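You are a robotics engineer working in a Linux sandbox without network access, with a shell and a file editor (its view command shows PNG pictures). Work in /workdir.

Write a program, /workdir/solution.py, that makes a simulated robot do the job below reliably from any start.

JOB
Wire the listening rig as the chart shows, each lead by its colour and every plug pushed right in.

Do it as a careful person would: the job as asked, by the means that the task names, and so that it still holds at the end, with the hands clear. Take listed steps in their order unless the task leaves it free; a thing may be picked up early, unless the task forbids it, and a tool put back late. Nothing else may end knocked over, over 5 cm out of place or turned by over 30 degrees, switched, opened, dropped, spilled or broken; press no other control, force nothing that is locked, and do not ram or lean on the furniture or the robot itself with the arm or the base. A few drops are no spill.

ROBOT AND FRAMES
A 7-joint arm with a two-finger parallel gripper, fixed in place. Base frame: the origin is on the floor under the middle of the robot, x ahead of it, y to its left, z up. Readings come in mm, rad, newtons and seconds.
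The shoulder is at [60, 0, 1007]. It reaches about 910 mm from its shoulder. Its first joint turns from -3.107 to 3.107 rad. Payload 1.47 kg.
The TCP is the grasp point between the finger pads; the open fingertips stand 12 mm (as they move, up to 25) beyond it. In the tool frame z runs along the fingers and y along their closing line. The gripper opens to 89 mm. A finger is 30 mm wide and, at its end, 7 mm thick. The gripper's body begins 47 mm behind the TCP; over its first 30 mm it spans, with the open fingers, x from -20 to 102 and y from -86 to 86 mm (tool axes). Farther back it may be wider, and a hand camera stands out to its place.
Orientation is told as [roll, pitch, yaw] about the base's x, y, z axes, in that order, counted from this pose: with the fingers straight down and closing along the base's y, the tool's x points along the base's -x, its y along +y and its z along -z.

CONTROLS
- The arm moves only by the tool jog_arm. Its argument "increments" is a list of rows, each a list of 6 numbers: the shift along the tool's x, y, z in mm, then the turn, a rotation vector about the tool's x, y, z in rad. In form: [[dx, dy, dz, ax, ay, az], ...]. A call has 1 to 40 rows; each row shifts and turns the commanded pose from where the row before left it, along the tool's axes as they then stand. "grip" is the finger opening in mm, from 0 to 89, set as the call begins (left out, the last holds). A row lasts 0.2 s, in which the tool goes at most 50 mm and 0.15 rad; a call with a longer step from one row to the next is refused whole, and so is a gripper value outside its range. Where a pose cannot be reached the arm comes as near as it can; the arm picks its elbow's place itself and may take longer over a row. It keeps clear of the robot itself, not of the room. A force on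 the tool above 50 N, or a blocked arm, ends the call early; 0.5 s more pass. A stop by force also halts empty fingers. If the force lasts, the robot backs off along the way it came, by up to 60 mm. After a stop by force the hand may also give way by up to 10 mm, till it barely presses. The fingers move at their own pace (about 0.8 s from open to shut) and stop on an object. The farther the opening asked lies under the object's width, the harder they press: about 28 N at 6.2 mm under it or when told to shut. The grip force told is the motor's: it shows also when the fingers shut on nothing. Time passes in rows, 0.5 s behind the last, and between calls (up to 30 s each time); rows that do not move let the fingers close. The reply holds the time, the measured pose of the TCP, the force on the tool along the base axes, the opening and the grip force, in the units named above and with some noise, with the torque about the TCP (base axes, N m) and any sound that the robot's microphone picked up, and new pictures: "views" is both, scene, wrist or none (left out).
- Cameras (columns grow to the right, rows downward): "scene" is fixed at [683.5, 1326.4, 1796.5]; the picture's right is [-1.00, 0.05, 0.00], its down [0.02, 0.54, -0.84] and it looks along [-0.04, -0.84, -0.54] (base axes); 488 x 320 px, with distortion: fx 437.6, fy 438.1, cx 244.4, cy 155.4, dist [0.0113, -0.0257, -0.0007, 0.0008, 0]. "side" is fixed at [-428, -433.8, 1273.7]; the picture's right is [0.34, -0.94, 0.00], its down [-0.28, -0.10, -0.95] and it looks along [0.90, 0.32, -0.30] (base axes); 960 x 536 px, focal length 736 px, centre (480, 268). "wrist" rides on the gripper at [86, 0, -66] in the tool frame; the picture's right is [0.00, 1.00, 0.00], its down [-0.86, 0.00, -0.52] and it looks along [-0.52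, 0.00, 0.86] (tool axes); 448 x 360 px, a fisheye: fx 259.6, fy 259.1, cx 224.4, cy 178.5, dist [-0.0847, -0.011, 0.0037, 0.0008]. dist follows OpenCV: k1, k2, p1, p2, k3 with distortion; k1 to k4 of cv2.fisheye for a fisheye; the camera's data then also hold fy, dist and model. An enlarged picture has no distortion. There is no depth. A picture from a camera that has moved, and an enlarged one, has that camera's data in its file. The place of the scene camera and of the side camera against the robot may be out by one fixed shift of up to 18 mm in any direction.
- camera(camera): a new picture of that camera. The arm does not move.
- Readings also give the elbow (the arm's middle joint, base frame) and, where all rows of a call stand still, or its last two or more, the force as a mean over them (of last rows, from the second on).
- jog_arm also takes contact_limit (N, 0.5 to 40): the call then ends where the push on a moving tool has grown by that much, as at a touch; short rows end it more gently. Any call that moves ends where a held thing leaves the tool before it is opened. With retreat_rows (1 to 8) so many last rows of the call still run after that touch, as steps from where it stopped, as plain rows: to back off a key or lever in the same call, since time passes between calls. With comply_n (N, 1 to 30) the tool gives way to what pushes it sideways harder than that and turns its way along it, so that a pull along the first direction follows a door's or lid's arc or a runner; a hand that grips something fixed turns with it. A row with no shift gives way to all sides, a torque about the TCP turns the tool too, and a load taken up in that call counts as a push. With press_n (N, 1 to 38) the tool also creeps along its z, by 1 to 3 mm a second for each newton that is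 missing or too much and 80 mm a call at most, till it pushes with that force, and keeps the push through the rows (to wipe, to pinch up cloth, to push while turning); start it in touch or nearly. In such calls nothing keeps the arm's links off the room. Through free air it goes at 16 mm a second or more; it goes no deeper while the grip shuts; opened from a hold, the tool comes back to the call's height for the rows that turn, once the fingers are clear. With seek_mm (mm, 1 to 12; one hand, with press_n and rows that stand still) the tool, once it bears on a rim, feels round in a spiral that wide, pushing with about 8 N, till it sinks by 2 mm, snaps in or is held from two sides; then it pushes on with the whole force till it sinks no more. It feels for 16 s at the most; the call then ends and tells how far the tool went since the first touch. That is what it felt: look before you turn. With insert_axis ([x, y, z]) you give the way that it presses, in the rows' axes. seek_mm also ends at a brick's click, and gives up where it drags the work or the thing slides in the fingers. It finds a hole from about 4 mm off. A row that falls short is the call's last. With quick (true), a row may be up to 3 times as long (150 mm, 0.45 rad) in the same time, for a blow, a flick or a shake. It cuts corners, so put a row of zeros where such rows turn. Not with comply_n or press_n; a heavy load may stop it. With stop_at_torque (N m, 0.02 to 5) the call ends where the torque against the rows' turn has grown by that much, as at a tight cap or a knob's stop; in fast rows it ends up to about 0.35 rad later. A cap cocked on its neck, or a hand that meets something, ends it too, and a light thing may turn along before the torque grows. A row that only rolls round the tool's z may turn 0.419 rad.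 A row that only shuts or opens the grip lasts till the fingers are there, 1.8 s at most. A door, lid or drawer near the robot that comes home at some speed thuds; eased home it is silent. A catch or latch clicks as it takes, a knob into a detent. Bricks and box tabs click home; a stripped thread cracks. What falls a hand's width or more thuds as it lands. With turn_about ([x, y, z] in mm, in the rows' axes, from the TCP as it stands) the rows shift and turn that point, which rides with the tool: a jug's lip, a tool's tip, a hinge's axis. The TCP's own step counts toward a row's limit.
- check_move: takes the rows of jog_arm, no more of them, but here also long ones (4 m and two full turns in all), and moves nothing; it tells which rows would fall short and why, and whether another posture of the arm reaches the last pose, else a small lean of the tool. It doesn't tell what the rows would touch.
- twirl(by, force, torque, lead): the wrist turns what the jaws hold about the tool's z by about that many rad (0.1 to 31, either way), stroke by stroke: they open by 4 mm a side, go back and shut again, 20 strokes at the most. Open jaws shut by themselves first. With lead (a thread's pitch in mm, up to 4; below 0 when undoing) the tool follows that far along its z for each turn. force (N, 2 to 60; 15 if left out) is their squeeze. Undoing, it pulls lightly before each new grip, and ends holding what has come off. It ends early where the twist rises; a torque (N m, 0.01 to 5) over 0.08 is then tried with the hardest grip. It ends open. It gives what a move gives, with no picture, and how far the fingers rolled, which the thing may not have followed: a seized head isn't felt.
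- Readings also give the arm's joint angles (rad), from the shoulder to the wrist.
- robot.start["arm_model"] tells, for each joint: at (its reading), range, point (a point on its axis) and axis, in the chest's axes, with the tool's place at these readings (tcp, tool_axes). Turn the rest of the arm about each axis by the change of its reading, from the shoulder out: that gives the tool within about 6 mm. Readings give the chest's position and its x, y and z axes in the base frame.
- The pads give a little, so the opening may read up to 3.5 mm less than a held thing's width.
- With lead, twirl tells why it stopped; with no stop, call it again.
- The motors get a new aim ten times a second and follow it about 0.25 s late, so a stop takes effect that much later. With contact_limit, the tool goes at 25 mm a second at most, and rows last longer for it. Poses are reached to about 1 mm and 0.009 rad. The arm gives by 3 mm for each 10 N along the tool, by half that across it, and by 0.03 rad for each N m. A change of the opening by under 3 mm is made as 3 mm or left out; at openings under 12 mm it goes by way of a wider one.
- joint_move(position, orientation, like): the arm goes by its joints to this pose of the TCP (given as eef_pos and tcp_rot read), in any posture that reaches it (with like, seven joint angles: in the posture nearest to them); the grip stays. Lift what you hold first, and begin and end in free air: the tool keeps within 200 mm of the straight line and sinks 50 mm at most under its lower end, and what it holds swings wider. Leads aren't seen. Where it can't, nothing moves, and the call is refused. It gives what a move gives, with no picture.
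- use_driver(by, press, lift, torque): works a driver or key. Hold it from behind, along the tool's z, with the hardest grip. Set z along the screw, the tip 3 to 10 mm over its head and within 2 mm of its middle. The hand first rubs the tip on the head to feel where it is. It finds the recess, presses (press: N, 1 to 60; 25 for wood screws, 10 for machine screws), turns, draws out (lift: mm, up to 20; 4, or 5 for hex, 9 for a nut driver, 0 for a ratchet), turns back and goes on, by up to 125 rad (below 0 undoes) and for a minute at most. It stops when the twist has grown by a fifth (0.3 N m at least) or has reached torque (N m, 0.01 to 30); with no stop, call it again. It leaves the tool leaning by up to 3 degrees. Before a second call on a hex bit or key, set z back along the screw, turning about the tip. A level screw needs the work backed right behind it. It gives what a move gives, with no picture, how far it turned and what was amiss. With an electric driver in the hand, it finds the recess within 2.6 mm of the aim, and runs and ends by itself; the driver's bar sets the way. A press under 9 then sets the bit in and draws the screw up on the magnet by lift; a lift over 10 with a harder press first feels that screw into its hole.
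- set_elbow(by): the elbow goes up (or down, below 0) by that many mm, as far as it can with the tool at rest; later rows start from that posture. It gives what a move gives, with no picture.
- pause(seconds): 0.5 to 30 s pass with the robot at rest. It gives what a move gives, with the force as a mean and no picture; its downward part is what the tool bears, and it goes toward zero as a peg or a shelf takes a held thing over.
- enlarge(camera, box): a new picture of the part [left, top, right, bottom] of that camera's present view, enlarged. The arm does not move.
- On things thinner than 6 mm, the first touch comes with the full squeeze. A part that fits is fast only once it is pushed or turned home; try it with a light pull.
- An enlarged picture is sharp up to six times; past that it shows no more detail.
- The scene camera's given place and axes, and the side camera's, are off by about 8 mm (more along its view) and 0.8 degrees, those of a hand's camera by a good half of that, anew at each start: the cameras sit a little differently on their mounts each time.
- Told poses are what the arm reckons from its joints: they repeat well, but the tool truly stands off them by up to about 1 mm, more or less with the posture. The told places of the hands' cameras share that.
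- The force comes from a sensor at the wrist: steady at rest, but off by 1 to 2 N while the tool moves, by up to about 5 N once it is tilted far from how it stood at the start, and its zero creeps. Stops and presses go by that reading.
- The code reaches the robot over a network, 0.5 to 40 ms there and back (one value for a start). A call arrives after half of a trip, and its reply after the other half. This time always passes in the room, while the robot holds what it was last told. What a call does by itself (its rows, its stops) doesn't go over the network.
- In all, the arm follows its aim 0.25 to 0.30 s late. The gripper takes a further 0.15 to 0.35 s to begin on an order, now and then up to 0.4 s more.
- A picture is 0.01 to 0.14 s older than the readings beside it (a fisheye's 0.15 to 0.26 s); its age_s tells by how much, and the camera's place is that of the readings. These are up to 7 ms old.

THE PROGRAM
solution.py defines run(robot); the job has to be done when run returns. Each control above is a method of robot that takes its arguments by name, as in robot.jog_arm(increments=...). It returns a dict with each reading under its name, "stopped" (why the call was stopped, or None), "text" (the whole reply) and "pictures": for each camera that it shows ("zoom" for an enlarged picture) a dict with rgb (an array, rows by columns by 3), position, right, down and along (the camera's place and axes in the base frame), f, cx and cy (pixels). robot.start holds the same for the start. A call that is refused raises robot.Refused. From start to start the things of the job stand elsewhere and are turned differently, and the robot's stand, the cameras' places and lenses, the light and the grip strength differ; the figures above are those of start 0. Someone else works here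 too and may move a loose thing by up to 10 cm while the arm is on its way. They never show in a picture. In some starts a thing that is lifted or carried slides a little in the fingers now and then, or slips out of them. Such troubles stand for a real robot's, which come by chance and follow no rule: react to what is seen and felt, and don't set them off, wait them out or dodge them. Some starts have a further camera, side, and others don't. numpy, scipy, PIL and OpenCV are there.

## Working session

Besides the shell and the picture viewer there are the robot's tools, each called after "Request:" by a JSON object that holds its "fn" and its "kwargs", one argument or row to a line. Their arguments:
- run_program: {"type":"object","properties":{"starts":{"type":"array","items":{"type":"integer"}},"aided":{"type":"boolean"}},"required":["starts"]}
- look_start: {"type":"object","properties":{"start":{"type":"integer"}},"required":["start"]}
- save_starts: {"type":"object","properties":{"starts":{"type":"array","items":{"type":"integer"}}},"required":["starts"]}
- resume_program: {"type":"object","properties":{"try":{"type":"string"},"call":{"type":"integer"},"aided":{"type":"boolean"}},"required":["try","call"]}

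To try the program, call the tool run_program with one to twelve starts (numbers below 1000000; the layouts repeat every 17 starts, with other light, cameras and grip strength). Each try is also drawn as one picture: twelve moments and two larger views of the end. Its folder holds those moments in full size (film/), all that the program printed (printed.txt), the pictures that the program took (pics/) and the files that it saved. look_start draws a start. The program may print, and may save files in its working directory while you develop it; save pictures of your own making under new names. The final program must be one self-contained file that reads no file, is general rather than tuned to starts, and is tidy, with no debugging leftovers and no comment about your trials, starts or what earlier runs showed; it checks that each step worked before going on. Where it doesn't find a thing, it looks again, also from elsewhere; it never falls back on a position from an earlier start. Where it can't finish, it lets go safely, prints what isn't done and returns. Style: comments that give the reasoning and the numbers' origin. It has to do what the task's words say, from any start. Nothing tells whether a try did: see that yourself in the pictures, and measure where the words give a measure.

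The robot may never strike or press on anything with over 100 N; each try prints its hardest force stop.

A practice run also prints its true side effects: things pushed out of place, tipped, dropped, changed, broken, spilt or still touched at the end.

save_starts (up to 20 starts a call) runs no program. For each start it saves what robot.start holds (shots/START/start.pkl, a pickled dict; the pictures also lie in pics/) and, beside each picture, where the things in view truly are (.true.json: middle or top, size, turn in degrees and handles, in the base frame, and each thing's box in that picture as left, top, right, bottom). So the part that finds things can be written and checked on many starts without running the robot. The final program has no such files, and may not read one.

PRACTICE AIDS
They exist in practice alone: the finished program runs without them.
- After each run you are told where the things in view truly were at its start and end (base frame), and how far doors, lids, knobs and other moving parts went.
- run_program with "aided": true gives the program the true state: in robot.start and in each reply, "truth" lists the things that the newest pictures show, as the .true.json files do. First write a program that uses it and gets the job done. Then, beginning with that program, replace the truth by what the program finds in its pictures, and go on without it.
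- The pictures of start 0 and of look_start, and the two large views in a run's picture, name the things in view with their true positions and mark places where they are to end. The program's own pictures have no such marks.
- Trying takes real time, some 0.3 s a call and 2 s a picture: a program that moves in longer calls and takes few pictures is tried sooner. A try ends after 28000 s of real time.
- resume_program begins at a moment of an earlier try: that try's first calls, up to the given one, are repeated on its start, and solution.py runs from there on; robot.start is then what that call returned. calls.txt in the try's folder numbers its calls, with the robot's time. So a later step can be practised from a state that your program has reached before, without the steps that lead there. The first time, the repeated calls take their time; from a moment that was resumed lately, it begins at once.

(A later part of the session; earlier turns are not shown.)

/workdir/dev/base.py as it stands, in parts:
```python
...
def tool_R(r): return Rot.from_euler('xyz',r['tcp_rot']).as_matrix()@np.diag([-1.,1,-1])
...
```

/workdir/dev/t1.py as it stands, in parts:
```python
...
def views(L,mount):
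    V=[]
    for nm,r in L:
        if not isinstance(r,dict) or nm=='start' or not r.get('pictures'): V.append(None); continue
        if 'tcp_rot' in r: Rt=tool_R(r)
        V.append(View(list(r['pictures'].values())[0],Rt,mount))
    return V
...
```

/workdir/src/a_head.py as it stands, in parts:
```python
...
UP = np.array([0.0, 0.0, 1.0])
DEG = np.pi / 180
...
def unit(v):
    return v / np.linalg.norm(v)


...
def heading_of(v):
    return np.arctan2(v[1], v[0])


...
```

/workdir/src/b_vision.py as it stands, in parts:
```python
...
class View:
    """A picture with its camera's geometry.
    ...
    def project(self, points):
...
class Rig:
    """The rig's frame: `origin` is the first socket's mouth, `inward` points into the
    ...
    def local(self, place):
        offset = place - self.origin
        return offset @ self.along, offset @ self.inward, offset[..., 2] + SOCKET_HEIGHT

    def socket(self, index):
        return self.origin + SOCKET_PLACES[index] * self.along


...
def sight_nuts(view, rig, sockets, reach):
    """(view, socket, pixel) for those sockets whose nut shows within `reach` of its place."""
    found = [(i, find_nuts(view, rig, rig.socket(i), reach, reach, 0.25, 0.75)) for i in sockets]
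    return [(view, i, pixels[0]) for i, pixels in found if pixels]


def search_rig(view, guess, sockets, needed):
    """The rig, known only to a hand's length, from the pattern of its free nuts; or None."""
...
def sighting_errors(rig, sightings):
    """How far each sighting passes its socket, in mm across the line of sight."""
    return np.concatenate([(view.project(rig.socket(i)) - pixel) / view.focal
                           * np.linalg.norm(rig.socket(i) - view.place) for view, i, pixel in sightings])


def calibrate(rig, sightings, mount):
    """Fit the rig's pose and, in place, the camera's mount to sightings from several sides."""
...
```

```bash
cd /workdir && cat src/b_vision.py
```

```text
# ---------------------------------------------------------------- pictures

class View:
    """A picture with its camera's geometry.

    `mount` is the hand camera's error on its mount (shift, then rotation vector,
    in the axes `tool`).  It is one array shared by all views, so calibrating it
    corrects the older views as well.
    """

    def __init__(self, picture, tool=np.eye(3), mount=np.zeros(6)):
        self.rgb, self.tool, self.mount = picture["rgb"], tool, mount
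        self.told_place = np.array(picture["position"], float)
        self.told_axes = np.column_stack([picture[k] for k in ("right", "down", "along")])
        self.focal = np.array([picture["f"], picture.get("fy", picture["f"])])
        # The told centre counts from the picture's corner, arrays from a pixel's middle.
        self.centre = np.array([picture["cx"], picture["cy"]]) - 0.5
        self.fisheye = np.array(picture["dist"]) if picture.get("model") == "fisheye" else None

    @property
    def place(self):
        return self.told_place + self.tool @ self.mount[:3]

    @property
    def axes(self):
        return turn(self.tool @ self.mount[3:]) @ self.told_axes

    def project(self, points):
        seen = (points - self.place) @ self.axes
        side, depth = seen[..., :2], seen[..., 2:]
        if self.fisheye is None:   # a fixed camera's slight distortion doesn't matter here
            return side / np.maximum(depth, 1e-3) * self.focal + self.centre
        radius = np.linalg.norm(side, axis=-1, keepdims=True) + 1e-9
        angle = np.arctan2(radius, depth)
        bent = angle * np.polyval([*self.fisheye[::-1], 1.0], angle ** 2)
        return side / radius * bent * self.focal + self.centre

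    def ray(self, pixel):
        side = (np.asarray(pixel, float) - self.centre) / self.focal
        if self.fisheye is not None:
            side = cv2.fisheye.undistortPoints(side.reshape(1, 1, 2), np.eye(3), self.fisheye).ravel()
        return unit(self.axes @ np.append(side, 1.0))

    def at_height(self, pixel, z):
        ray = self.ray(pixel)
        return self.place + ray * (z - self.place[2]) / ray[2]

    def patch(self, middle, across, down, half_width, half_height, pitch):
        """A plane as seen square on, and the place in space of each of its pixels."""
        a = np.arange(-half_width, half_width + pitch / 2, pitch)[None, :, None]
        b = np.arange(-half_height, half_height + pitch / 2, pitch)[:, None, None]
        places = middle + a * across + b * down
        pixels = self.project(places).astype(np.float32)
        return cv2.remap(self.rgb, pixels[..., 0], pixels[..., 1], cv2.INTER_LINEAR), places


def hues(rgb):
    """Log colour ratios, which shading hardly changes; the 8 calms the grain in the dark."""
    logs = np.log(cv2.GaussianBlur(rgb.astype(np.float32), (0, 0), 0.8) + 8)
    return logs[..., :2] - logs[..., 1:]


def colour_maps(rgb, wood):
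    """For each lead colour, how surely (0 to 1) each pixel shows it."""
    offsets = hues(rgb)[..., None, :] - np.float32(wood + np.array(LEAD_HUES + OTHER_HUES))
    cost = (offsets ** 2).sum(-1) / (2 * 0.16 ** 2)    # 0.16: spread of one material's hue
    odds = np.exp(cost.min(-1, keepdims=True) - cost)
    return {name: odds[..., i] / odds.sum(-1) for i, name in enumerate(COLOURS)}


def peaks(score, least, spacing):
    """(row, column) of the local maxima over `least`, the best first."""
    highest = cv2.dilate(score, np.ones((2 * spacing + 1,) * 2, np.uint8))
    found = np.argwhere((score >= highest) & (score > least))
    return found[np.argsort(-score[tuple(found.T)])]


def lead_spots(view):
    """Pixels of the red and the blue lead: those colours, with bare wood all round."""
    hue = hues(view.rgb)
    wooden = (np.linalg.norm(hue - WOOD_HUE, axis=-1) < 0.17) & (view.rgb.mean(-1) > 50)
    window = int(view.focal[0] / 14) | 1                # some 4 degrees: a few plug widths
    on_wood = cv2.blur(wooden.astype(np.float32), (window, window)) > 0.55
    maps = colour_maps(view.rgb, WOOD_HUE)
    return np.argwhere(on_wood & (maps["red"] + maps["blue"] > 0.7))[:, ::-1]


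# ---------------------------------------------------------------- the rig

class Rig:
    """The rig's frame: `origin` is the first socket's mouth, `inward` points into the
    sockets, and `along` runs along their row, to the right as one faces them."""

    def __init__(self, origin, heading):
        self.origin, self.heading = np.array(origin, float), heading
        self.inward, self.along = level(heading), level(heading - np.pi / 2)
        self.board = self.origin[2] - SOCKET_HEIGHT

    def point(self, along, inward, height):
        """A place, with its height counted from the board."""
        return self.origin + along * self.along + inward * self.inward + (height - SOCKET_HEIGHT) * UP

    def local(self, place):
        offset = place - self.origin
        return offset @ self.along, offset @ self.inward, offset[..., 2] + SOCKET_HEIGHT

    def socket(self, index):
        return self.origin + SOCKET_PLACES[index] * self.along


def find_nuts(view, rig, middle, half_width, half_height, pitch, least):
    """Pixels of the bright hexagons round the sockets, sought near the panel's plane."""
    half = 11                                           # a nut with some black plate round it
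    fine = np.arange(-half - pitch * 3 / 8, half + pitch / 2, pitch / 4)
    a, b = np.abs(np.meshgrid(fine, fine))
    nut = (np.maximum(a, a / 2 + b * np.sin(60 * DEG)) < NUT_FLATS / 2) & (np.hypot(a, b) > NUT_BORE / 2)
    size = len(fine) // 4
    template = cv2.resize(np.float32(nut), (size, size), interpolation=cv2.INTER_AREA)
    template = cv2.GaussianBlur(template, (0, 0), 0.7 / pitch)
    rgb, places = view.patch(middle, rig.along, -UP, half_width + half, half_height + half, pitch)
    score = cv2.matchTemplate(np.float32(rgb).mean(-1), template, cv2.TM_CCOEFF_NORMED)
    pixels = []
    for row, col in peaks(score, least, int(half / pitch)):
        if 0 < row < score.shape[0] - 1 and 0 < col < score.shape[1] - 1:
            # The top of a parabola through the neighbours places it between pixels.
            right, down = [(s[0] - s[2]) / (2 * (s[0] - 2 * s[1] + s[2]) - 1e-9)
                           for s in (score[row, col - 1:col + 2], score[row - 1:row + 2, col])]
            place = places[row + size // 2, col + size // 2]
            pixels.append(view.project(place + pitch * (right * rig.along - down * UP)))
    return pixels


def sight_nuts(view, rig, sockets, reach):
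    """(view, socket, pixel) for those sockets whose nut shows within `reach` of its place."""
    found = [(i, find_nuts(view, rig, rig.socket(i), reach, reach, 0.25, 0.75)) for i in sockets]
    return [(view, i, pixels[0]) for i, pixels in found if pixels]


def search_rig(view, guess, sockets, needed):
    """The rig, known only to a hand's length, from the pattern of its free nuts; or None."""
    pixels = find_nuts(view, guess, guess.socket(3), 340, 110, 1.0, 0.6)[:14]
    rays = np.array([view.ray(p) for p in pixels]).reshape(-1, 3)
    rays = rays[rays[:, 2] < -0.2]
    rays = rays[np.argsort(rays @ guess.along)]
    best, best_rank = None, (needed, -np.inf)
    # Two rays onto a level row, a known length apart, fix the row in space.
    for first, second in itertools.combinations(rays / -rays[:, 2:], 2):
        for i, j in itertools.combinations(sockets, 2):
            drop = (SOCKET_PLACES[j] - SOCKET_PLACES[i]) / np.linalg.norm(second - first)
            along = unit(second - first)
            rig = Rig(view.place + drop * first - SOCKET_PLACES[i] * along, heading_of(along) + np.pi / 2)
            if abs(rig.board - guess.board) > (8 if needed < 4 else 120) or along @ guess.along < 0.7:
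                continue
            offsets = np.array([rig.socket(k) for k in sockets]) - view.place
            misses = np.linalg.norm(np.cross(offsets[:, None], rays[None]), axis=-1).min(1)
            rank = ((misses < 2.5).sum(), -misses[misses < 2.5].sum())
            if rank > best_rank:
                best, best_rank = rig, rank
    return best


def sighting_errors(rig, sightings):
    """How far each sighting passes its socket, in mm across the line of sight."""
    return np.concatenate([(view.project(rig.socket(i)) - pixel) / view.focal
                           * np.linalg.norm(rig.socket(i) - view.place) for view, i, pixel in sightings])


def calibrate(rig, sightings, mount):
    """Fit the rig's pose and, in place, the camera's mount to sightings from several sides."""
    spread = np.array([4.0] * 3 + [0.5 * DEG] * 3)      # the mount's stated error

    def errors(x):
        mount[:] = x[4:]
        # The arm's own error of about 0.5 mm is shared by the 4 or so nuts of a view.
        return np.append(sighting_errors(Rig(x[:3], x[3]), sightings) / 1.0, x[4:] / spread)

    x = least_squares(errors, [*rig.origin, rig.heading, *mount], x_scale="jac", loss="soft_l1").x
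    mount[:] = x[4:]
    return Rig(x[:3], x[3])


def follow_rig(rig, sightings):
    """The rig, slid on its table as far as new sightings ask."""
    def slid(x):
        heading = rig.heading + x[2]
        return Rig(rig.socket(3) + [x[0], x[1], 0] - SOCKET_PLACES[3] * level(heading - np.pi / 2), heading)

    # The weak pull toward the old pose settles what a single nut leaves open.
    return slid(least_squares(lambda x: np.append(sighting_errors(slid(x), sightings), x * [0.05, 0.05, 20]),
                              np.zeros(3), x_scale=[1, 1, 0.01], loss="soft_l1").x)


# ---------------------------------------------------------------- the chart

def read_chart(view, rig):
    """{colour: (socket, socket)} from a picture of the chart, or None if in doubt.

    The chart draws the sockets as a row of black dots, and each lead as a U in its
    colour that hangs from two of them.
    """
    grey = np.float32(view.rgb).mean(-1)
    paper = cv2.medianBlur(view.rgb, 31)                # the sheet without its print
    white = (np.abs(hues(paper)).max(-1) < 0.25) & (paper.mean(-1) > 80)
    if not white.any():
        return None
    # Print is told by its hue against the paper's, which is that of the grey among the hues.
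    maps = colour_maps(view.rgb, np.median(hues(paper)[white], axis=0) - OTHER_HUES[1])
    down = -unit(UP @ view.axes[:, :2])                 # the room's "down" in the picture
    right = unit(rig.along @ view.axes[:, :2])
    ends = {}
    for colour in COLOURS:
        count, labels = cv2.connectedComponents(np.uint8((maps[colour] > 0.4) & white))
        lines = []
        for label in range(1, count):
            spots = np.argwhere(labels == label)[:, ::-1]
            hull_area = cv2.contourArea(cv2.convexHull(spots.astype(np.int32)))
            if len(spots) > 40 and len(spots) < 0.6 * hull_area:    # hollow, unlike the key's swatches
                lines.append(spots)
        if not lines:
            return None
        spots = max(lines, key=len)
        side = spots @ right > (spots @ right).mean()
        ends[colour] = [leg[leg @ down < (leg @ down).min() + 1.5].mean(0) for leg in (spots[~side], spots[side])]
    tips = np.concatenate(list(ends.values()))
    middle = tips.mean(0)
    row = np.linalg.svd(tips - middle)[2][0]
    row *= np.sign(row @ right)
    across = np.array([-row[1], row[0]])
    span = np.ptp(tips @ row)
    if np.abs((tips - middle) @ across).max() > 0.04 * span:
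        return None
    # A dot is dark across its whole width; the thin outlines of the boxes are not.
    dots = list(tips @ row)
    size = max(2, round(0.02 * span))
    dark = 1 - cv2.dilate(grey, np.ones((size, size), np.uint8)) / (paper.mean(-1) + 1)
    for spot in peaks(np.float32(cv2.GaussianBlur(dark * white, (0, 0), 1)), 0.2, 2 * size)[:, ::-1]:
        offset = spot - middle
        if (abs(offset @ across) < 0.035 * span and np.abs(np.array(dots) - spot @ row).min() > 0.07 * span
                and len(dots) < len(SOCKET_PLACES)):
            dots.append(spot @ row)
    dots = np.sort(dots)
    # The dots are spaced like the sockets, up to perspective: proof that all were found.
    if len(dots) != len(SOCKET_PLACES) or np.polyfit(dots, SOCKET_PLACES, 2, full=True)[1][0] > 7 * 3.0 ** 2:
        return None
    return {colour: tuple(int(np.abs(dots - tip @ row).argmin()) for tip in pair) for colour, pair in ends.items()}


# ---------------------------------------------------------------- the plugs

class Plug:
    """A plug's pose: its middle, and the heading and rise of its pin."""

    def __init__(self, colour, middle, heading, rise=0.0):
        self.colour, self.middle, self.heading, self.rise = colour, np.array(middle, float), heading, rise
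        self.axis = level(heading) * np.cos(rise) + UP * np.sin(rise)
        side = level(heading + np.pi / 2)
        self.frame = np.array([self.axis, side, np.cross(self.axis, side)])

    def station(self, along):
        return self.middle + along * self.axis

    def place(self, own):
        """Points given in the plug's own axes (forward, left, up)."""
        return self.middle + own @ self.frame


def find_plugs(view, middle, reach, wood, colours=COLOURS):
    """Plugs that lie level at the height of `middle` and within `reach` of it, the clearest first."""
    rgb, places = view.patch(middle, level(0), level(np.pi / 2), reach + 60, reach + 60, 1.0)
    maps = colour_maps(rgb, wood)
    bright = np.float32(rgb).mean(-1)
    around = cv2.medianBlur(np.uint8(bright), 41) + np.float32(1)
    metal = np.clip(2 * (1 - bright / around), 0, 1) * (1 - sum(maps.values()))
    x, y = np.meshgrid(*[np.arange(-58, 59)] * 2)
    headings = np.arange(0, 360, 5) * DEG
    plugs = []
    for colour in colours:
        # Only the grip is too thick to vanish when the cords are pared away.
        thick = cv2.blur(maps[colour], (9, 9))
        for row, col in peaks(thick, 0.6, 12)[:12]:
            if min(row, col, len(rgb) - 1 - row, len(rgb) - 1 - col) >= 20:
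                plugs.append(match_plug(maps[colour], metal, places, row, col, colour))
    plugs.sort(key=lambda found: -found[0])
    kept = []
    for score, plug in plugs:
        if score > 0.75 and all(np.linalg.norm(plug.station(-15) - k.station(-15)) > 14 for k in kept):
            plug.score = score
            kept.append(plug)
    return kept


def match_plug(tint, metal, places, row, col, colour):
    """(score, plug) for the pose near a spot of a top view that best explains the picture."""
    def strip(first, last, *sides):
        return np.array(list(itertools.product(np.linspace(first, last, 7), sides)))

    # The grip is coloured and its surroundings are not.  Which end is the front
    # shows in the long bare pin, against the short sleeve with the cord behind it.
    parts = [(tint, 1.0, strip(-33, 3, -5, 0, 5)), (tint, -0.5, strip(-32, 2, -11, 11)),
             (tint, -0.25, strip(8, 12, -3, 3)), (tint, -0.25, strip(-43, -39, -3, 3)),
             (tint, 0.3, strip(-56, -50, 0)), (metal, 0.3, strip(12, 32, 0)), (metal, 0.2, strip(-44, -38, 0))]
    shifts = np.arange(-14, 15)
    cols, rows, headings = np.meshgrid(col + shifts, row + shifts, np.arange(0, 360, 5) * DEG, indexing="ij")
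    cos, sin = np.cos(headings), np.sin(headings)
    cols, rows = cols + 15 * cos, rows + 15 * sin       # from the grip's middle to the plug's
    score = 0
    for image, weight, spots in parts:
        for along, side in spots:
            c = np.clip(np.rint(cols + along * cos - side * sin), 0, image.shape[1] - 1).astype(int)
            r = np.clip(np.rint(rows + along * sin + side * cos), 0, image.shape[0] - 1).astype(int)
            score = score + weight / len(spots) * image[r, c]
    best = np.unravel_index(score.argmax(), score.shape)
    return score[best], Plug(colour, places[0, 0] + [cols[best], rows[best], 0], headings[best])


def ring(station, radius, corners):
    """The corners of a regular polygon round the plug's axis, with a flat side up."""
    angles = (np.arange(corners) + 0.5) * 2 * np.pi / corners
    reach = radius / np.cos(np.pi / corners)
    return np.column_stack([np.full(corners, station), reach * np.cos(angles), reach * np.sin(angles)])


def grip_outline(view, plug):
    """Points, in the plug's own axes, where its colour ends, and the outward normals in the picture."""
    corners = np.vstack([ring(GRIP_FRONT, GRIP_RADIUS, 8), ring(GRIP_BACK, GRIP_RADIUS, 8),
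                         ring(CHAMFER_END, CHAMFER_RADIUS, 8)])
    hull = corners[cv2.convexHull(np.float32(view.project(plug.place(corners))), returnPoints=False).ravel()]
    edges = [(a, b, 1) for a, b in zip(hull, np.roll(hull, -1, axis=0))]
    if (view.place - plug.station(CHAMFER_END)) @ plug.axis < 0:
        # From behind, the top of the sleeve's foot shows against the grip's back face.
        foot = ring(CHAMFER_END, SLEEVE_RADIUS, 16)[1:7]
        edges += [(a, b, -1) for a, b in zip(foot, foot[1:])]
    points, normals = [], []
    for a, b, sign in edges:
        inside = view.project(plug.station(-15 if sign > 0 else CHAMFER_END))
        first, last = view.project(plug.place(np.array([a, b])))
        normal = unit(np.array([last[1] - first[1], first[0] - last[0]]))
        normal *= sign * np.sign(normal @ (first - inside))
        count = max(1, int(np.linalg.norm(b - a) / 0.8))
        points += [a + (b - a) * (k + 0.5) / count for k in range(count)]
        normals += [normal] * count
    return np.array(points), np.array(normals)


def fit_plug(view, guess, wood, spread):
    """The plug's pose from its grip's outline, and the share of that outline that was seen.

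    `spread` tells how far the truth may lie from `guess`: forward, to the left, up,
    in heading and in rise.
    """
    tint = colour_maps(view.rgb, wood)[guess.colour].astype(np.float32)
    per_mm = view.focal[0] / np.linalg.norm(guess.station(-15) - view.place)

    def posed(x):
        x = x * spread
        middle = guess.station(-15) + x[:3] @ guess.frame
        plug = Plug(guess.colour, middle, guess.heading + x[3], guess.rise + x[4])
        return Plug(guess.colour, plug.station(15), plug.heading, plug.rise)

    x = np.zeros(5)
    for reach in (6.0, 4.0, 2.0, 1.0, 1.0):
        points, normals = grip_outline(view, posed(x))
        pixels = view.project(posed(x).place(points))
        steps = np.arange(-reach * per_mm - 4, reach * per_mm + 4.1, 0.25)
        track = np.float32(pixels[:, None] + steps[None, :, None] * normals[:, None])
        profile = cv2.remap(tint, track[..., 0], track[..., 1], cv2.INTER_LINEAR, borderMode=cv2.BORDER_REPLICATE)
        # The edge is where the colour falls most from the 4 pixels inside to the 4 outside.
        sums = np.cumsum(profile, axis=1)
        fall = (2 * sums[:, 16:-16] - sums[:, :-32] - sums[:, 32:]) / 16
        edge = pixels + (steps[16:-16][fall.argmax(1)] + 0.125)[:, None] * normals
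        clear = fall.max(1) > 0.4

        def errors(x):
            gaps = ((view.project(posed(x).place(points)) - edge) * normals).sum(1)[clear] / per_mm
            return np.append(np.arcsinh(gaps / (0.1 * reach)) * 0.3, x)

        x = least_squares(errors, x).x
    return posed(x), clear.mean()
```

```bash
cd /workdir && cat dev/base.py dev/t1.py dev/exp2.py
```

```text
import numpy as np, pickle
from scipy.spatial.transform import Rotation as Rot
UP=np.array([0,0,1.])
def tool_R(r): return Rot.from_euler('xyz',r['tcp_rot']).as_matrix()@np.diag([-1.,1,-1])
def aim(n,tilt):
    z=-UP*np.cos(tilt)+n*np.sin(tilt); x=-n*np.cos(tilt)-UP*np.sin(tilt)
    return np.column_stack([x,np.cross(z,x),z])
def rows_to(p0,R0,p1,R1,step=40,turn=0.12):
    rv=Rot.from_matrix(R0.T@R1).as_rotvec()
    k=max(1,int(np.ceil(max(np.linalg.norm(p1-p0)/step,np.linalg.norm(rv)/turn))))
    rows=[];R=R0
    for i in range(k):
        rows.append([*map(float,R.T@(p1-p0)/k),*map(float,rv/k)]); R=R@Rot.from_rotvec(rv/k).as_matrix()
    return rows
class A:
    def __init__(s,robot): s.r=robot; s.last=robot.start; s.log=[]
    def go(s,p,R,step=40,**k):
        rows=rows_to(np.array(s.last['eef_pos']),tool_R(s.last),np.array(p,float),R,step)
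        s.last=s.r.jog_arm(increments=rows[:38]+[[0]*6]*k.pop('still',0),**k)
        print('go',np.round(p,1),'->',s.last['eef_pos'],np.round(np.degrees(Rot.from_matrix(R.T@tool_R(s.last)).as_rotvec()),2),s.last['stopped'],s.last['contact_force'],s.last['grip_width'],s.last['time'])
        return s.last
    def keep(s,name,r):
        s.log.append((name,r)); pickle.dump(s.log,open('log.pkl','wb')); return r
def rig_from_truth(robot):
    t=robot.start['truth']
    if isinstance(t,dict): t=t['things']
    P=np.array([x['centre'] for x in t if 'plug' in x['name']])
    u=P[3]-P[4];u[2]=0;u/=np.linalg.norm(u); n=np.array([-u[1],u[0],0])
    o=P[3].copy(); o[2]=754
    return o,u,n
from scipy.optimize import least_squares
class Kin:
    def __init__(s,start):
        m=start['arm_model']; s.at=np.array(m['at']); s.lim=np.array(m['range'])
        C=np.array(start['chest axes']).T; c=np.array(start['chest position'])
        s.pt=np.array(m['point'])@C.T+c; s.ax=np.array(m['axis'])@C.T; s.ax/=np.linalg.norm(s.ax,axis=1)[:,None]
        s.p0=C@np.array(m['tcp'])+c; s.R0=C@np.array(m['tool_axes']).T
    def fk(s,q):
        Rs=Rot.from_rotvec(s.ax*(q-s.at)[:,None]).as_matrix(); p,R=s.p0,s.R0
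        for i in range(6,-1,-1): p=Rs[i]@(p-s.pt[i])+s.pt[i]; R=Rs[i]@R
        return p,R
    def ik(s,p,R,j7):
        az=np.arctan2(p[1]-s.pt[0][1],p[0]-s.pt[0][0])
        q0=np.array([az,0.3,0,1.5,0,1.2,j7])
        def res(q):
            a,B=s.fk(q); return np.r_[a-p,200*Rot.from_matrix(R.T@B).as_rotvec(),2*q[2]]
        r=least_squares(res,q0,bounds=(s.lim[:,0]+.05,s.lim[:,1]-.05))
        return r.x,np.linalg.norm(r.fun[:6])
def rpy(R): return [float(x) for x in Rot.from_matrix(R@np.diag([-1.,1,-1])).as_euler('xyz')]
import sys,pickle,time; sys.path.insert(0,'dev')
exec(open('src/a_head.py').read()+open('src/b_vision.py').read())
from base import tool_R
np.set_printoptions(precision=2,suppress=True,linewidth=220)
def views(L,mount):
    V=[]
    for nm,r in L:
        if not isinstance(r,dict) or nm=='start' or not r.get('pictures'): V.append(None); continue
        if 'tcp_rot' in r: Rt=tool_R(r)
        V.append(View(list(r['pictures'].values())[0],Rt,mount))
    return V
if __name__=='__main__':
  for s in (0,2,3,4,5,6,7,8,9,10,11,12):
    L=pickle.load(open(f'runs/009_start{s}/log.pkl','rb')); o,u,n=L[2][1]; true=Rig(o+UP*34,heading_of(n))
    mount=np.zeros(6); V=views(L,mount); t0=time.time()
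    rough=[]
    for c,p in L[0][1]['pictures'].items():
        v=View(p); sp=lead_spots(v); rough.append((c,len(sp),np.round(true.local(v.at_height(np.median(sp,0),750))[:2]) if len(sp) else None))
    pl=find_plugs(V[3],true.point(190,-130,7.5)+[20,-30,-15],300,WOOD_HUE); t1=time.time()
    print(s,rough,[(p.colour[0],round(float(p.score),2),int(wrap(p.heading-true.heading)/DEG)) for p in pl],round(t1-t0,1))
    g=Rig(true.origin+[25,-20,20],true.heading+0.08)
    rig=search_rig(V[7],g,range(7),5)
    S=sum((sight_nuts(V[i],rig,range(7),10) for i in (7,9,11,13,15)),[])
    rig=calibrate(rig,S,mount)
    print('  n',len(S),'rms',sighting_errors(rig,S).std().round(2),'mount',mount[:3],mount[3:]/DEG,'rig',np.array(true.local(rig.origin)),round((rig.heading-true.heading)/DEG,2),read_chart(V[7],rig),round(time.time()-t1,1))
    out=[]
    for i,c,uu in ((17,'yellow',68),(19,'red',188),(21,'blue',238)):
        p,sh=fit_plug(V[i],Plug(c,rig.point(uu+2,-72,7.5),rig.heading+0.05),WOOD_HUE,np.array([5,5,5,0.2,0.2]))
        out.append(f'{np.array(rig.local(p.middle))} {(p.heading-rig.heading)/DEG:.1f} {p.rise/DEG:.1f} {sh:.2f}')
    print('  ',' | '.join(out))
def run(robot):
    a=A(robot); k=Kin(robot.start); a.keep('start',robot.start)
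    t=robot.start['truth']; a.keep('truth',t)
    o,u,n=rig_from_truth(robot); o=o-373*u+74.5*n; a.keep('rig',(o,u,n))
    P=lambda a_,b,c:o+u*a_+n*b+UP*c
    T=np.radians(18)
    c=[np.array(robot.start['eef_pos']),tool_R(robot.start)]
    def jm(p,R):
        q,e=k.ik(p,R,-2.3); r=robot.joint_move(position=list(map(float,p)),orientation=rpy(R),like=list(map(float,q))); c[:]=p,R
    def go(p,R=None,step=45,still=0,**kw):
        R=c[1] if R is None else R
        r=robot.jog_arm(increments=rows_to(c[0],c[1],p,R,step,0.14)+[[0]*6]*still,**kw); c[:]=p,R
        if 'reach' in r['text']: print(r['text'].split('\n')[-4][:150])
        return r
    Z=lambda *b:a.keep('z',robot.enlarge(camera='wrist',box=list(b)))
    yaw=lambda d:Rot.from_rotvec(UP*np.radians(d)).apply(n)
    m=P(190,-130,0); az=np.arctan2(m[1],m[0]-60)-0.5; d=np.array([np.cos(az),np.sin(az),0])
    jm(m-80*d+UP*330,aim(d,0)); a.keep('top',go(c[0],views='wrist'))
    a.keep('over',go(P(175,-170,270),aim(n,0),still=1,views='wrist')); Z(84,10,364,290)
    a.keep('chart',go(P(175,-170,400),aim(n,np.radians(35)),still=1,views='wrist')); Z(104,40,344,280)
    a.keep('cal',go(P(120,-130,130),aim(yaw(-30),T),still=1,views='wrist')); Z(114,120,334,340)
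    a.keep('cal',go(P(230,-130,130),aim(yaw(20),T),still=1,views='wrist')); Z(114,120,334,340)
    a.keep('cal',go(P(154,-110,110),aim(n,np.radians(-8)),still=1,views='wrist')); Z(114,120,334,340)
    a.keep('cal',go(P(154,-110,100),aim(n,np.radians(25)),still=1,views='wrist')); Z(114,120,334,340)
    for uu in (68,188,238):
        a.keep('pre',go(P(uu,-96,75),aim(n,T),still=2,views='wrist',grip=26)); Z(154,80,294,220)
    print(c[0])
```

```bash
cd /workdir && cat > dev/t2.py <<'E'
exec(open('dev/t1.py').read().split("if __name__")[0])
for s in (3,4,5,8):
    L=pickle.load(open(f'runs/009_start{s}/log.pkl','rb')); o,u,n=L[2][1]; true=Rig(o+UP*34,heading_of(n))
    print('start',s, true.origin, [ (k,v) for k,v in L[9][1].items() if k!='pictures'])
    print({k:v for k,v in L[9][1]['pictures']['zoom'].items() if k!='rgb'})
    print({k:v for k,v in L[8][1]['pictures']['wrist'].items() if k!='rgb'})
    for i in (6,8,10,12,14):
        a=L[i][1]['pictures']['wrist']; b=L[i+1][1]['pictures']['zoom']
        print(i,np.array(a['position'])-b['position'],a.get('age_s'),b.get('age_s'), np.array(true.local(np.array(L[i][1]['eef_pos']))))
    mount=np.zeros(6); V=views(L,mount)
    g=Rig(true.origin+[25,-20,20],true.heading+0.08)
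    rig=search_rig(V[7],g,range(7),5)
    S=sum((sight_nuts(V[i],rig,range(7),10) for i in (7,9,11,13,15)),[])
    rig=calibrate(rig,S,mount)
    e=sighting_errors(rig,S).reshape(-1,2)
    for (v,i,p),ee in zip(S,e): print(V.index(v),i,p,ee)
    break
E
python3 dev/t2.py
```

```text
start 3 [724.26 218.75 788.  ] [('stopped', None), ('text', '1.49 times; it has an f, cx and cy of its own'), ('1.49 times; it has an f, cx and cy of its own', ''), ('truth', [{'name': 'red lead', 'centre': [498.0, 229.0, 757.0], 'corners': [[495.0, 264.0, 756.0], [463.0, 231.0, 756.0], [508.0, 167.0, 761.0], [560.0, 221.0, 761.0]], 'top_z': 761.0}, {'name': 'red plug', 'centre': [592.0, 189.0, 761.0], 'size': [15.0, 15.0, 70.0], 'yaw': -134.0, 'tilt': 90, 'foot_top_z': [754.0, 769.0]}, {'name': 'red plug', 'centre': [540.0, 135.0, 761.0], 'size': [15.0, 15.0, 70.0], 'yaw': -134.0, 'tilt': 90, 'foot_top_z': [754.0, 769.0]}, {'name': 'blue lead', 'centre': [378.0, 129.0, 757.0], 'corners': [[393.0, 185.0, 756.0], [320.0, 107.0, 756.0], [379.0, 34.0, 761.0], [473.0, 131.0, 761.0]], 'top_z': 761.0}, {'name': 'blue plug', 'centre': [505.0, 100.0, 761.0], 'size': [15.0, 15.0, 70.0], 'yaw': -134.0, 'tilt': 90, 'foot_top_z': [754.0, 769.0]}, {'name': 'blue plug', 'centre': [411.0, 3.0, 761.0], 'size': [15.0, 15.0, 70.0], 'yaw': -134.0, 'tilt': 90, 'foot_top_z': [754.0, 769.0]}, {'name': 'yellow lead', 'centre': [581.0, 315.0, 757.0], 'corners': [[583.0, 349.0, 756.0], [544.0, 327.0, 756.0], [591.0, 253.0, 761.0], [643.0, 307.0, 761.0]], 'top_z': 761.0}, {'name': 'yellow plug', 'centre': [676.0, 276.0, 761.0], 'size': [15.0, 15.0, 70.0], 'yaw': -134.0, 'tilt': 90, 'foot_top_z': [754.0, 769.0]}, {'name': 'yellow plug', 'centre': [623.0, 222.0, 761.0], 'size': [15.0, 15.0, 70.0], 'yaw': -134.0, 'tilt':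 90, 'foot_top_z': [754.0, 769.0]}, {'name': 'listening rig', 'centre': [545.0, 137.0, 817.0], 'size': [430.0, 335.0, 154.0], 'yaw': -134.0, 'tilt': 0, 'foot_top_z': [740.0, 894.0]}, {'name': 'duster', 'centre': [884.0, 217.0, 759.0], 'corners': [[854.0, 321.0, 741.0], [797.0, 230.0, 756.0], [874.0, 106.0, 765.0], [984.0, 224.0, 752.0]], 'top_z': 794.0, 'own_corners': [[833.0, 240.0, 747.0], [854.0, 321.0, 741.0], [862.0, 202.0, 784.0], [862.0, 129.0, 741.0]], 'lies_open': 0.21}, {'name': 'wiring chart', 'centre': [755.0, -94.0, 933.0], 'size': [420.0, 193.0, 385.0], 'yaw': -137.0, 'tilt': 0, 'foot_top_z': [740.0, 1125.0]}])]
{'position': array([519.8, 321.8, 919.1]), 'right': array([ 0.96,  0.27, -0.  ]), 'down': array([ 0.18, -0.63,  0.76]), 'along': array([ 0.2 , -0.73, -0.65]), 'f': 386.9, 'cx': 224.9, 'cy': 107.6, 'age_s': 0.225}
{'position': array([519.8, 321.8, 919. ]), 'right': array([ 0.96,  0.27, -0.  ]), 'down': array([ 0.18, -0.63,  0.76]), 'along': array([ 0.2 , -0.73, -0.65]), 'f': 259.6, 'cx': 224.4, 'cy': 178.5, 'fy': 259.1, 'dist': array([-0.08, -0.01,  0.  ,  0.  ]), 'model': 'fisheye', 'age_s': 0.215}
6 [0. 0. 0.] 0.217 0.204 [ 175.4  -170.28  400.6 ]
8 [ 0.   0.  -0.1] 0.215 0.225 [ 120.07 -129.65  129.1 ]
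10 [ 0.   0.  -0.1] 0.203 0.223 [ 229.96 -129.87  130.1 ]
12 [0. 0. 0.] 0.21 0.22 [ 153.74 -110.06  110.  ]
14 [0. 0. 0.] 0.207 0.217 [ 153.38 -110.41  100.5 ]
7 0 [385.42  59.28] [-0.11 -0.1 ]
7 1 [339.43  58.95] [-0.11 -0.09]
7 2 [286.01  58.57] [-0.1  -0.07]
7 3 [243.6   58.27] [-0.11 -0.07]
7 4 [201.09  57.99] [-0.07 -0.09]
7 5 [142.81  57.58] [-0.01 -0.09]
7 6 [63.95 57.04] [ 0.2 -0.1]
9 2 [343.47 167.9 ] [0.75 0.33]
9 3 [276.03 186.65] [0.48 0.26]
9 4 [217.03 202.96] [0.28 0.25]
9 5 [147.26 222.25] [0.05 0.24]
11 1 [384.05 220.74] [0.24 0.55]
11 2 [318.8  208.93] [-0.02  0.44]
11 3 [261.73 198.55] [-0.06  0.41]
11 4 [199.34 187.19] [-0.04  0.42]
11 5 [103.85 169.83] [0.09 0.45]
13 2 [305.09 315.61] [-0.29 -0.64]
13 3 [220.7  315.36] [ 0.03 -0.63]
13 4 [136.08 315.08] [ 0.34 -0.62]
15 1 [400.85 186.79] [-0.32  0.08]
15 2 [301.86 187.24] [-0.4  -0.24]
15 3 [223.05 187.26] [-0.35 -0.27]
15 4 [144.11 187.35] [-0.29 -0.36]
```

```bash
cd /workdir && cat dev/m.py && ls runs/009_start3/pics | head -50 && python3 - <<'E'
import pickle,cv2,numpy as np
ims=[]
for s in (3,8):
    L=pickle.load(open(f'runs/009_start{s}/log.pkl','rb'))
    row=[]
    for i in (7,14,18,19):
        im=list(L[i][1]['pictures'].values())[0]['rgb']
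        im=cv2.resize(im,(int(im.shape[1]*400/im.shape[0]),400))
        row.append(im)
    ims.append(np.hstack(row))
cv2.imwrite('v/a.png',np.vstack(ims)[...,::-1])
E
```

```text
import sys,cv2,numpy as np
# montage: out cols scale files...
out,cols,h=sys.argv[1],int(sys.argv[2]),int(sys.argv[3])
ims=[]
for f in sys.argv[4:]:
    im=cv2.imread(f); s=h/im.shape[0]; im=cv2.resize(im,None,fx=s,fy=s,interpolation=cv2.INTER_CUBIC if s>1 else cv2.INTER_AREA)
    cv2.putText(im,'/'.join(f.split('/')[-3::2])[:-4],(3,14),0,0.45,(0,255,0),1); ims.append(im[:h])
w=max(i.shape[1] for i in ims)
ims=[cv2.copyMakeBorder(i,0,h-i.shape[0],0,w-i.shape[1],0) for i in ims]
while len(ims)%cols: ims.append(ims[0]*0)
cv2.imwrite(out,np.vstack([np.hstack(ims[i:i+cols]) for i in range(0,len(ims),cols)]))
000_scene.json
000_scene.png
000_side.json
000_side.png
000_wrist.json
000_wrist.png
002_wrist.json
002_wrist.png
003_wrist.json
003_wrist.png
004_zoom.json
004_zoom.png
005_wrist.json
005_wrist.png
007_zoom.json
007_zoom.png
008_wrist.json
008_wrist.png
009_zoom.json
009_zoom.png
010_wrist.json
010_wrist.png
011_zoom.json
011_zoom.png
012_wrist.json
012_wrist.png
014_zoom.json
014_zoom.png
015_wrist.json
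015_wrist.png
016_zoom.json
016_zoom.png
017_wrist.json
017_wrist.png
018_zoom.json
018_zoom.png
019_wrist.json
019_wrist.png
020_zoom.json
020_zoom.png
021_wrist.json
021_wrist.png
023_zoom.json
023_zoom.png
```

View /workdir/v/a.png

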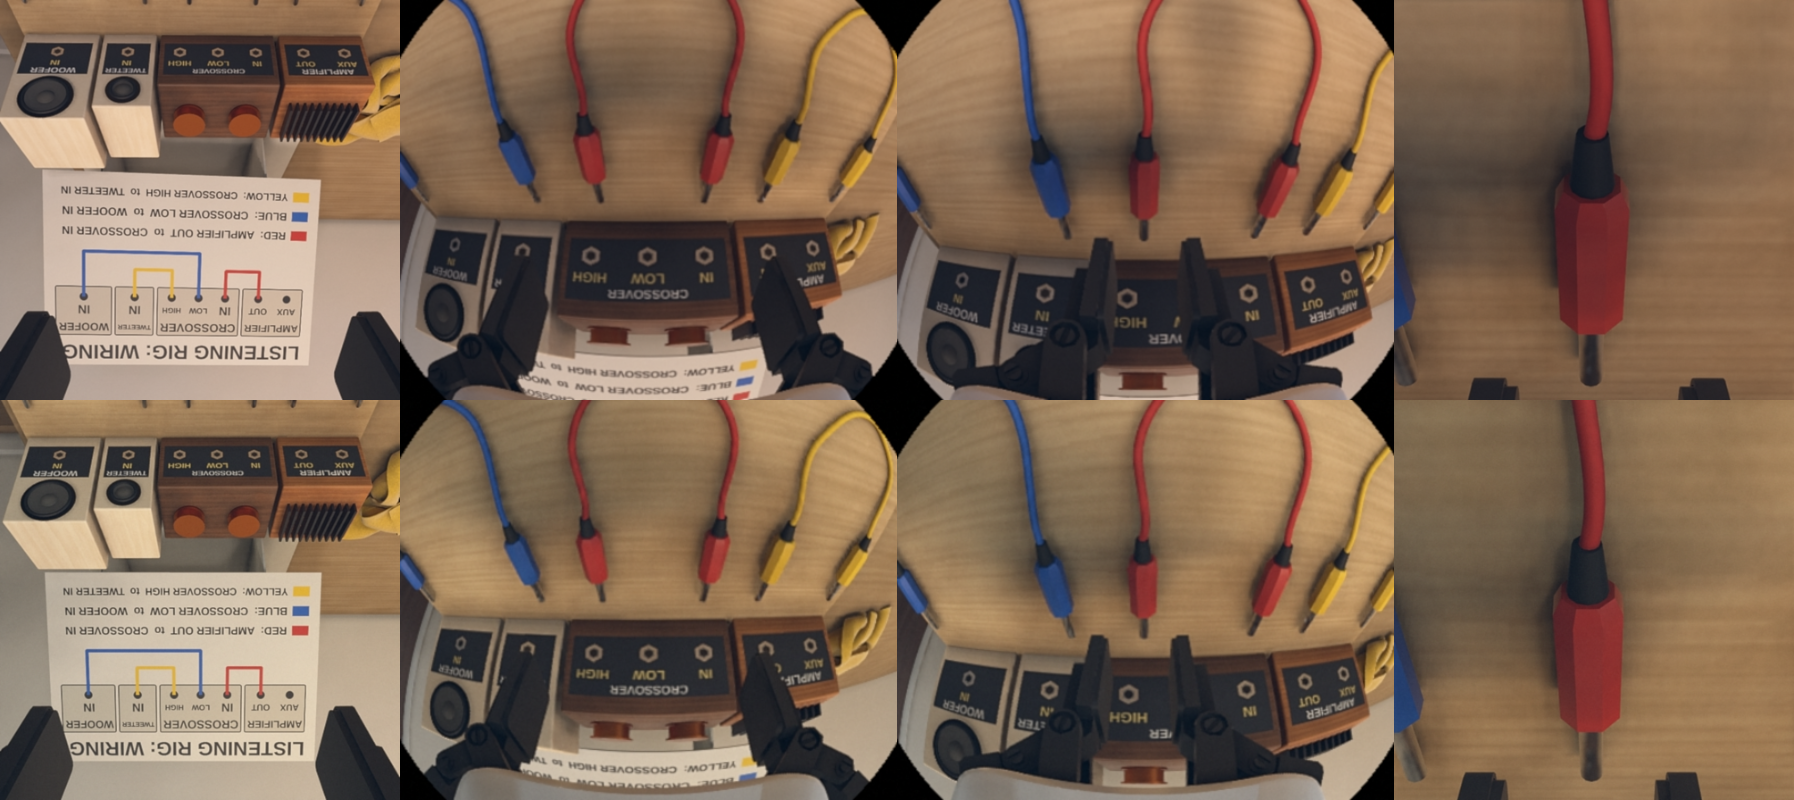

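```bash
cd /workdir && python3 - <<'E'
import pickle,cv2,numpy as np
ims=[]
for s in (3,8,5,11):
    L=pickle.load(open(f'runs/009_start{s}/log.pkl','rb'))
    P=[L[i][1]['pictures']['wrist']['rgb'] for i in (0,3,4,6)]
    print([L[i][1]['grip_width'] for i in (0,3,4,6)], L[0][1]['pictures']['wrist']['f'],L[0][1]['pictures']['wrist']['cx'],L[0][1]['pictures']['wrist']['cy'],L[3][1]['pictures']['wrist']['along'].tolist())
    im=np.max(P,0)[205:285,50:400]
    ims.append(cv2.resize(im,None,fx=4,fy=4,interpolation=cv2.INTER_CUBIC)[:250])
cv2.imwrite('v/a.png',np.vstack(ims)[...,::-1])
E
```

```text
[88.8, 88.8, 88.8, 88.8] 259.6 224.4 178.5 [0.5154, -0.0654, -0.8544]
[88.8, 88.8, 88.8, 88.8] 259.6 224.4 178.5 [0.1472, -0.4969, -0.8553]
[88.8, 88.8, 88.8, 88.8] 259.6 224.4 178.5 [0.4869, -0.1776, -0.8552]
[88.8, 88.8, 88.8, 88.8] 259.6 224.4 178.5 [0.4478, -0.2576, -0.8563]
```

View /workdir/v/a.png

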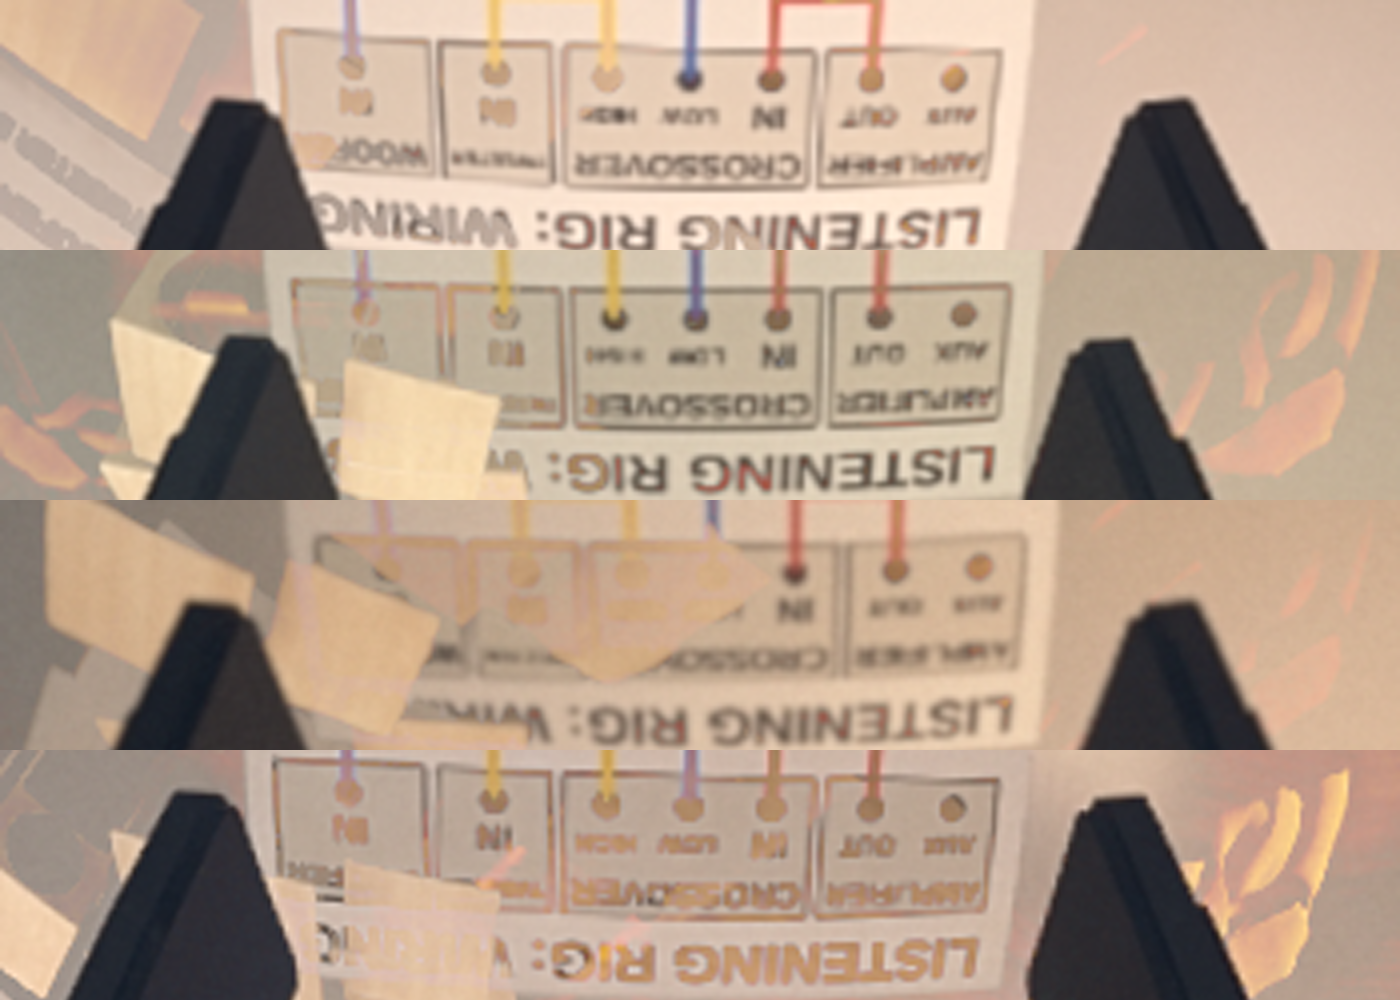

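```bash
cd /workdir && cat > dev/t3.py <<'E'
exec(open('dev/t1.py').read().split("if __name__")[0])
def tips(views,tcp):
    grey=np.max([np.float32(v.rgb).mean(-1) for v in views],axis=0)
    v=views[0]; out=[]
    for side in (-1,1):
        exp=v.project(tcp+v.tool@np.array([15,side*49,12.]))
        a=np.arange(-25,25,0.25,dtype=np.float32)
        X,Y=np.meshgrid(a+np.float32(exp[0]),a+np.float32(exp[1]))
        g=cv2.remap(grey,X,Y,cv2.INTER_LINEAR)
        dark=np.percentile(g,5); k=np.ones((25,25),np.uint8)
        m=g<np.maximum((dark+cv2.dilate(g,k))/2,dark+20)
        m&=g<dark+0.5*(np.percentile(g,95)-dark)
        n,lab,st,_=cv2.connectedComponentsWithStats(np.uint8(m))
        m=lab==1+st[1:,4].argmax()
        top=np.argmax(m.sum(1)>24)
        band=np.argwhere(m[top+8:top+24]); col=band[:,1].mean()
        row=m[:,int(col)-10:int(col)+11].argmax(0).mean()-0.5
        out.append(np.array([X[0,0]+col/4,Y[0,0]+row/4]))
    return out
D=[]
for s in (0,2,3,4,5,6,7,8,9,10,11,12):
    L=pickle.load(open(f'runs/009_start{s}/log.pkl','rb')); o,u,n=L[2][1]
    t=L[1][1]; P=np.array([x['centre'] for x in t if 'plug' in x['name']])
    us=np.array([188,113,238,373,-7,68.]); ctr=P.mean(0)
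    u=((us-us.mean())@(P-ctr)); u[2]=0; u=unit(u); n=np.array([-u[1],u[0],0])
    o=ctr-us.mean()*u+74.5*n; o[2]=788
    true=Rig(o,heading_of(n))
    mount=np.zeros(6); V=views(L,mount)
    g=Rig(true.origin+[25,-20,20],true.heading+0.08)
    rig=search_rig(V[7],g,range(7),5)
    S=sum((sight_nuts(V[i],rig,range(7),10) for i in (7,9,11,13,15)),[])
    v0=View(L[0][1]['pictures']['wrist'],tool_R(L[0][1]),mount)
    tcp=np.array(L[3][1]['eef_pos'])
    T=tips([V[3],v0,V[4],V[6]],tcp)
    D.append((s,true,mount,S,V[3],tcp,T,L,V))
    print(s,T,np.abs(np.array(true.local(P))[0]-us).max().round(2))
def err(x):
    e=[]
    for k,(s,true,mount,S,v,tcp,T,L,V) in enumerate(D):
        mount[:]=x[3+6*k:9+6*k]
        e+=[sighting_errors(true,S)/1.0,mount/np.array([4]*3+[0.5*DEG]*3)]
        for side,p in zip((-1,1),T): e.append((v.project(tcp+v.tool@(x[:3]*[1,side,1]))-p)/0.3)
    return np.concatenate(e)
r=least_squares(err,np.r_[15,49,12,np.zeros(6*len(D))],x_scale='jac'); err(r.x)
print('tip',r.x[:3])
for (s,true,mount,S,v,tcp,T,L,V) in D: print(s,mount[:3],mount[3:]/DEG,sighting_errors(true,S).std().round(2),[ (v.project(tcp+v.tool@(r.x[:3]*[1,sd,1]))-p) for sd,p in zip((-1,1),T)])
M=r.x[3:].reshape(-1,6); print(M.mean(0)*[1,1,1,57,57,57],M.std(0)*[1,1,1,57,57,57])
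tip=r.x[:3]
print('free rig')
for (s,true,mount,S,v,tcp,T,L,V) in D:
    def e2(x):
        mount[:]=x[4:]
        return np.concatenate([sighting_errors(Rig(x[:3],x[3]),S),mount/np.array([4]*3+[0.5*DEG]*3)]+[(v.project(tcp+v.tool@(tip*[1,sd,1]))-p)/0.3 for sd,p in zip((-1,1),T)])
    x=least_squares(e2,np.r_[true.origin,true.heading,np.zeros(6)],x_scale='jac').x; e2(x); rig=Rig(x[:3],x[3])
    print(s,np.array(true.local(rig.socket(3)))-[154,0,34],round((rig.heading-true.heading)/DEG,2),mount[:3],mount[3:]/DEG,sighting_errors(rig,S).std().round(2))
E
python3 dev/t3.py
```

```text
0 [array([120.12, 223.03]), array([337.23, 222.65])] 75.35
2 [array([100.34, 227.77]), array([340.67, 228.15])] 75.0
3 [array([109.49, 229.48]), array([340.72, 229.6 ])] 75.34
4 [array([107.58, 218.37]), array([334.89, 219.34])] 75.07
5 [array([102.94, 230.15]), array([342.01, 230.23])] 75.12
6 [array([113.83, 228.38]), array([326.2 , 227.81])] 74.98
7 [array([114.9 , 227.64]), array([342.55, 224.81])] 75.12
8 [array([111.8, 226. ]), array([325.88, 226.86])] 75.0
9 [array([114.88, 222.6 ]), array([329.44, 222.94])] 75.13
10 [array([104.58, 220.97]), array([331.54, 222.71])] 75.22
11 [array([ 99.65, 215.13]), array([328.94, 216.29])] 75.13
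12 [array([109.91, 235.9 ]), array([335.54, 238.16])] 75.12
tip [16.44 47.73  8.97]
0 [ 0.07 -3.1  -3.51] [-0.1   0.03 -0.47] 0.68 [array([-0.18, -0.29]), array([-0.08,  0.47])]
2 [-5.23  2.73  6.81] [ 0.16 -0.03  0.49] 0.47 [array([0.01, 0.44]), array([ 0.16, -0.38])]
3 [-2.85 -1.51  3.3 ] [-0.39  0.36 -0.51] 0.56 [array([-0.03, -0.02]), array([-0.22, -0.08])]
4 [-3.46  0.63 -0.62] [ 0.02 -0.09 -0.31] 0.63 [array([ 0.09, -0.4 ]), array([-0.12,  0.25])]
5 [-3.49  1.12  7.54] [ 0.32 -0.52  0.36] 0.89 [array([-0.15,  0.02]), array([0.15, 0.21])]
6 [ 4.35  1.94 -4.49] [-0.42  0.22  0.25] 0.33 [array([-0.05,  0.24]), array([-0.05, -0.25])]
7 [-1.78 -2.49  1.53] [-0.43  0.05  0.44] 0.4 [array([-0.02, -0.11]), array([-0.19,  0.02])]
8 [ 2.88  3.32 -4.05] [0.47 0.09 0.23] 1.26 [array([ 0.35, -0.35]), array([-0.12, -0.01])]
9 [ 1.1   0.91 -5.51] [0.3  0.53 0.08] 0.51 [array([ 0.14, -0.26]), array([-0.06,  0.13])]
10 [-3.59  4.78 -0.11] [0.45 0.41 0.36] 0.45 [array([-0.05,  0.53]), array([ 0.16, -0.38])]
11 [-5.76  4.77 -0.11] [-0.   -0.24  0.03] 0.47 [array([-0.14,  0.05]), array([0.12, 0.08])]
12 [2.3  0.81 4.01] [ 0.44  0.22 -0.09] 0.34 [array([-0.06,  0.07]), array([ 0.09, -0.01])]
[-1.29  1.16  0.4   0.07  0.09  0.07] [3.2  2.46 4.19 0.33 0.28 0.33]
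free rig
0 [1.3  0.75 0.46] -0.06 [ 0.34 -2.45 -3.45] [ 0.13 -0.12 -0.24] 0.53
2 [-1.62  0.5   0.33] 0.33 [-5.04  1.76  6.88] [-0.16 -0.15  0.11] 0.38
3 [ 1.01  0.13 -0.57] 0.06 [-2.97 -1.08  3.31] [-0.22  0.42 -0.36] 0.45
4 [-0.1  -0.67 -0.62] 0.02 [-3.71  0.59 -0.7 ] [ 0.01  0.07 -0.32] 0.56
5 [-1.45 -0.65  1.22] 0.47 [-3.26  0.15  7.47] [ 0.02 -0.63 -0.02] 0.69
6 [ 0.1  -0.81  0.11] 0.21 [ 4.23  1.84 -4.59] [-0.42  0.31  0.21] 0.23
7 [ 0.75  0.46 -0.55] 0.18 [-1.84 -2.27  1.59] [-0.32  0.06  0.51] 0.16
8 [-3.18 -0.88 -1.12] 0.8 [ 2.5   1.18 -4.12] [-0.14  0.32 -0.56] 0.84
9 [-0.62  0.14 -0.54] 0.12 [ 0.99  0.52 -5.48] [ 0.18  0.58 -0.06] 0.44
10 [-1.42 -0.18  0.66] 0.42 [-3.39  3.83 -0.15] [ 0.17  0.32 -0.  ] 0.44
11 [ 0.44 -0.59  0.65] -0.06 [-5.72  5.03 -0.19] [ 0.08 -0.25  0.13] 0.38
12 [-0.99  0.13  0.3 ] 0.36 [2.42 0.04 4.05] [ 0.23  0.14 -0.39] 0.24
```

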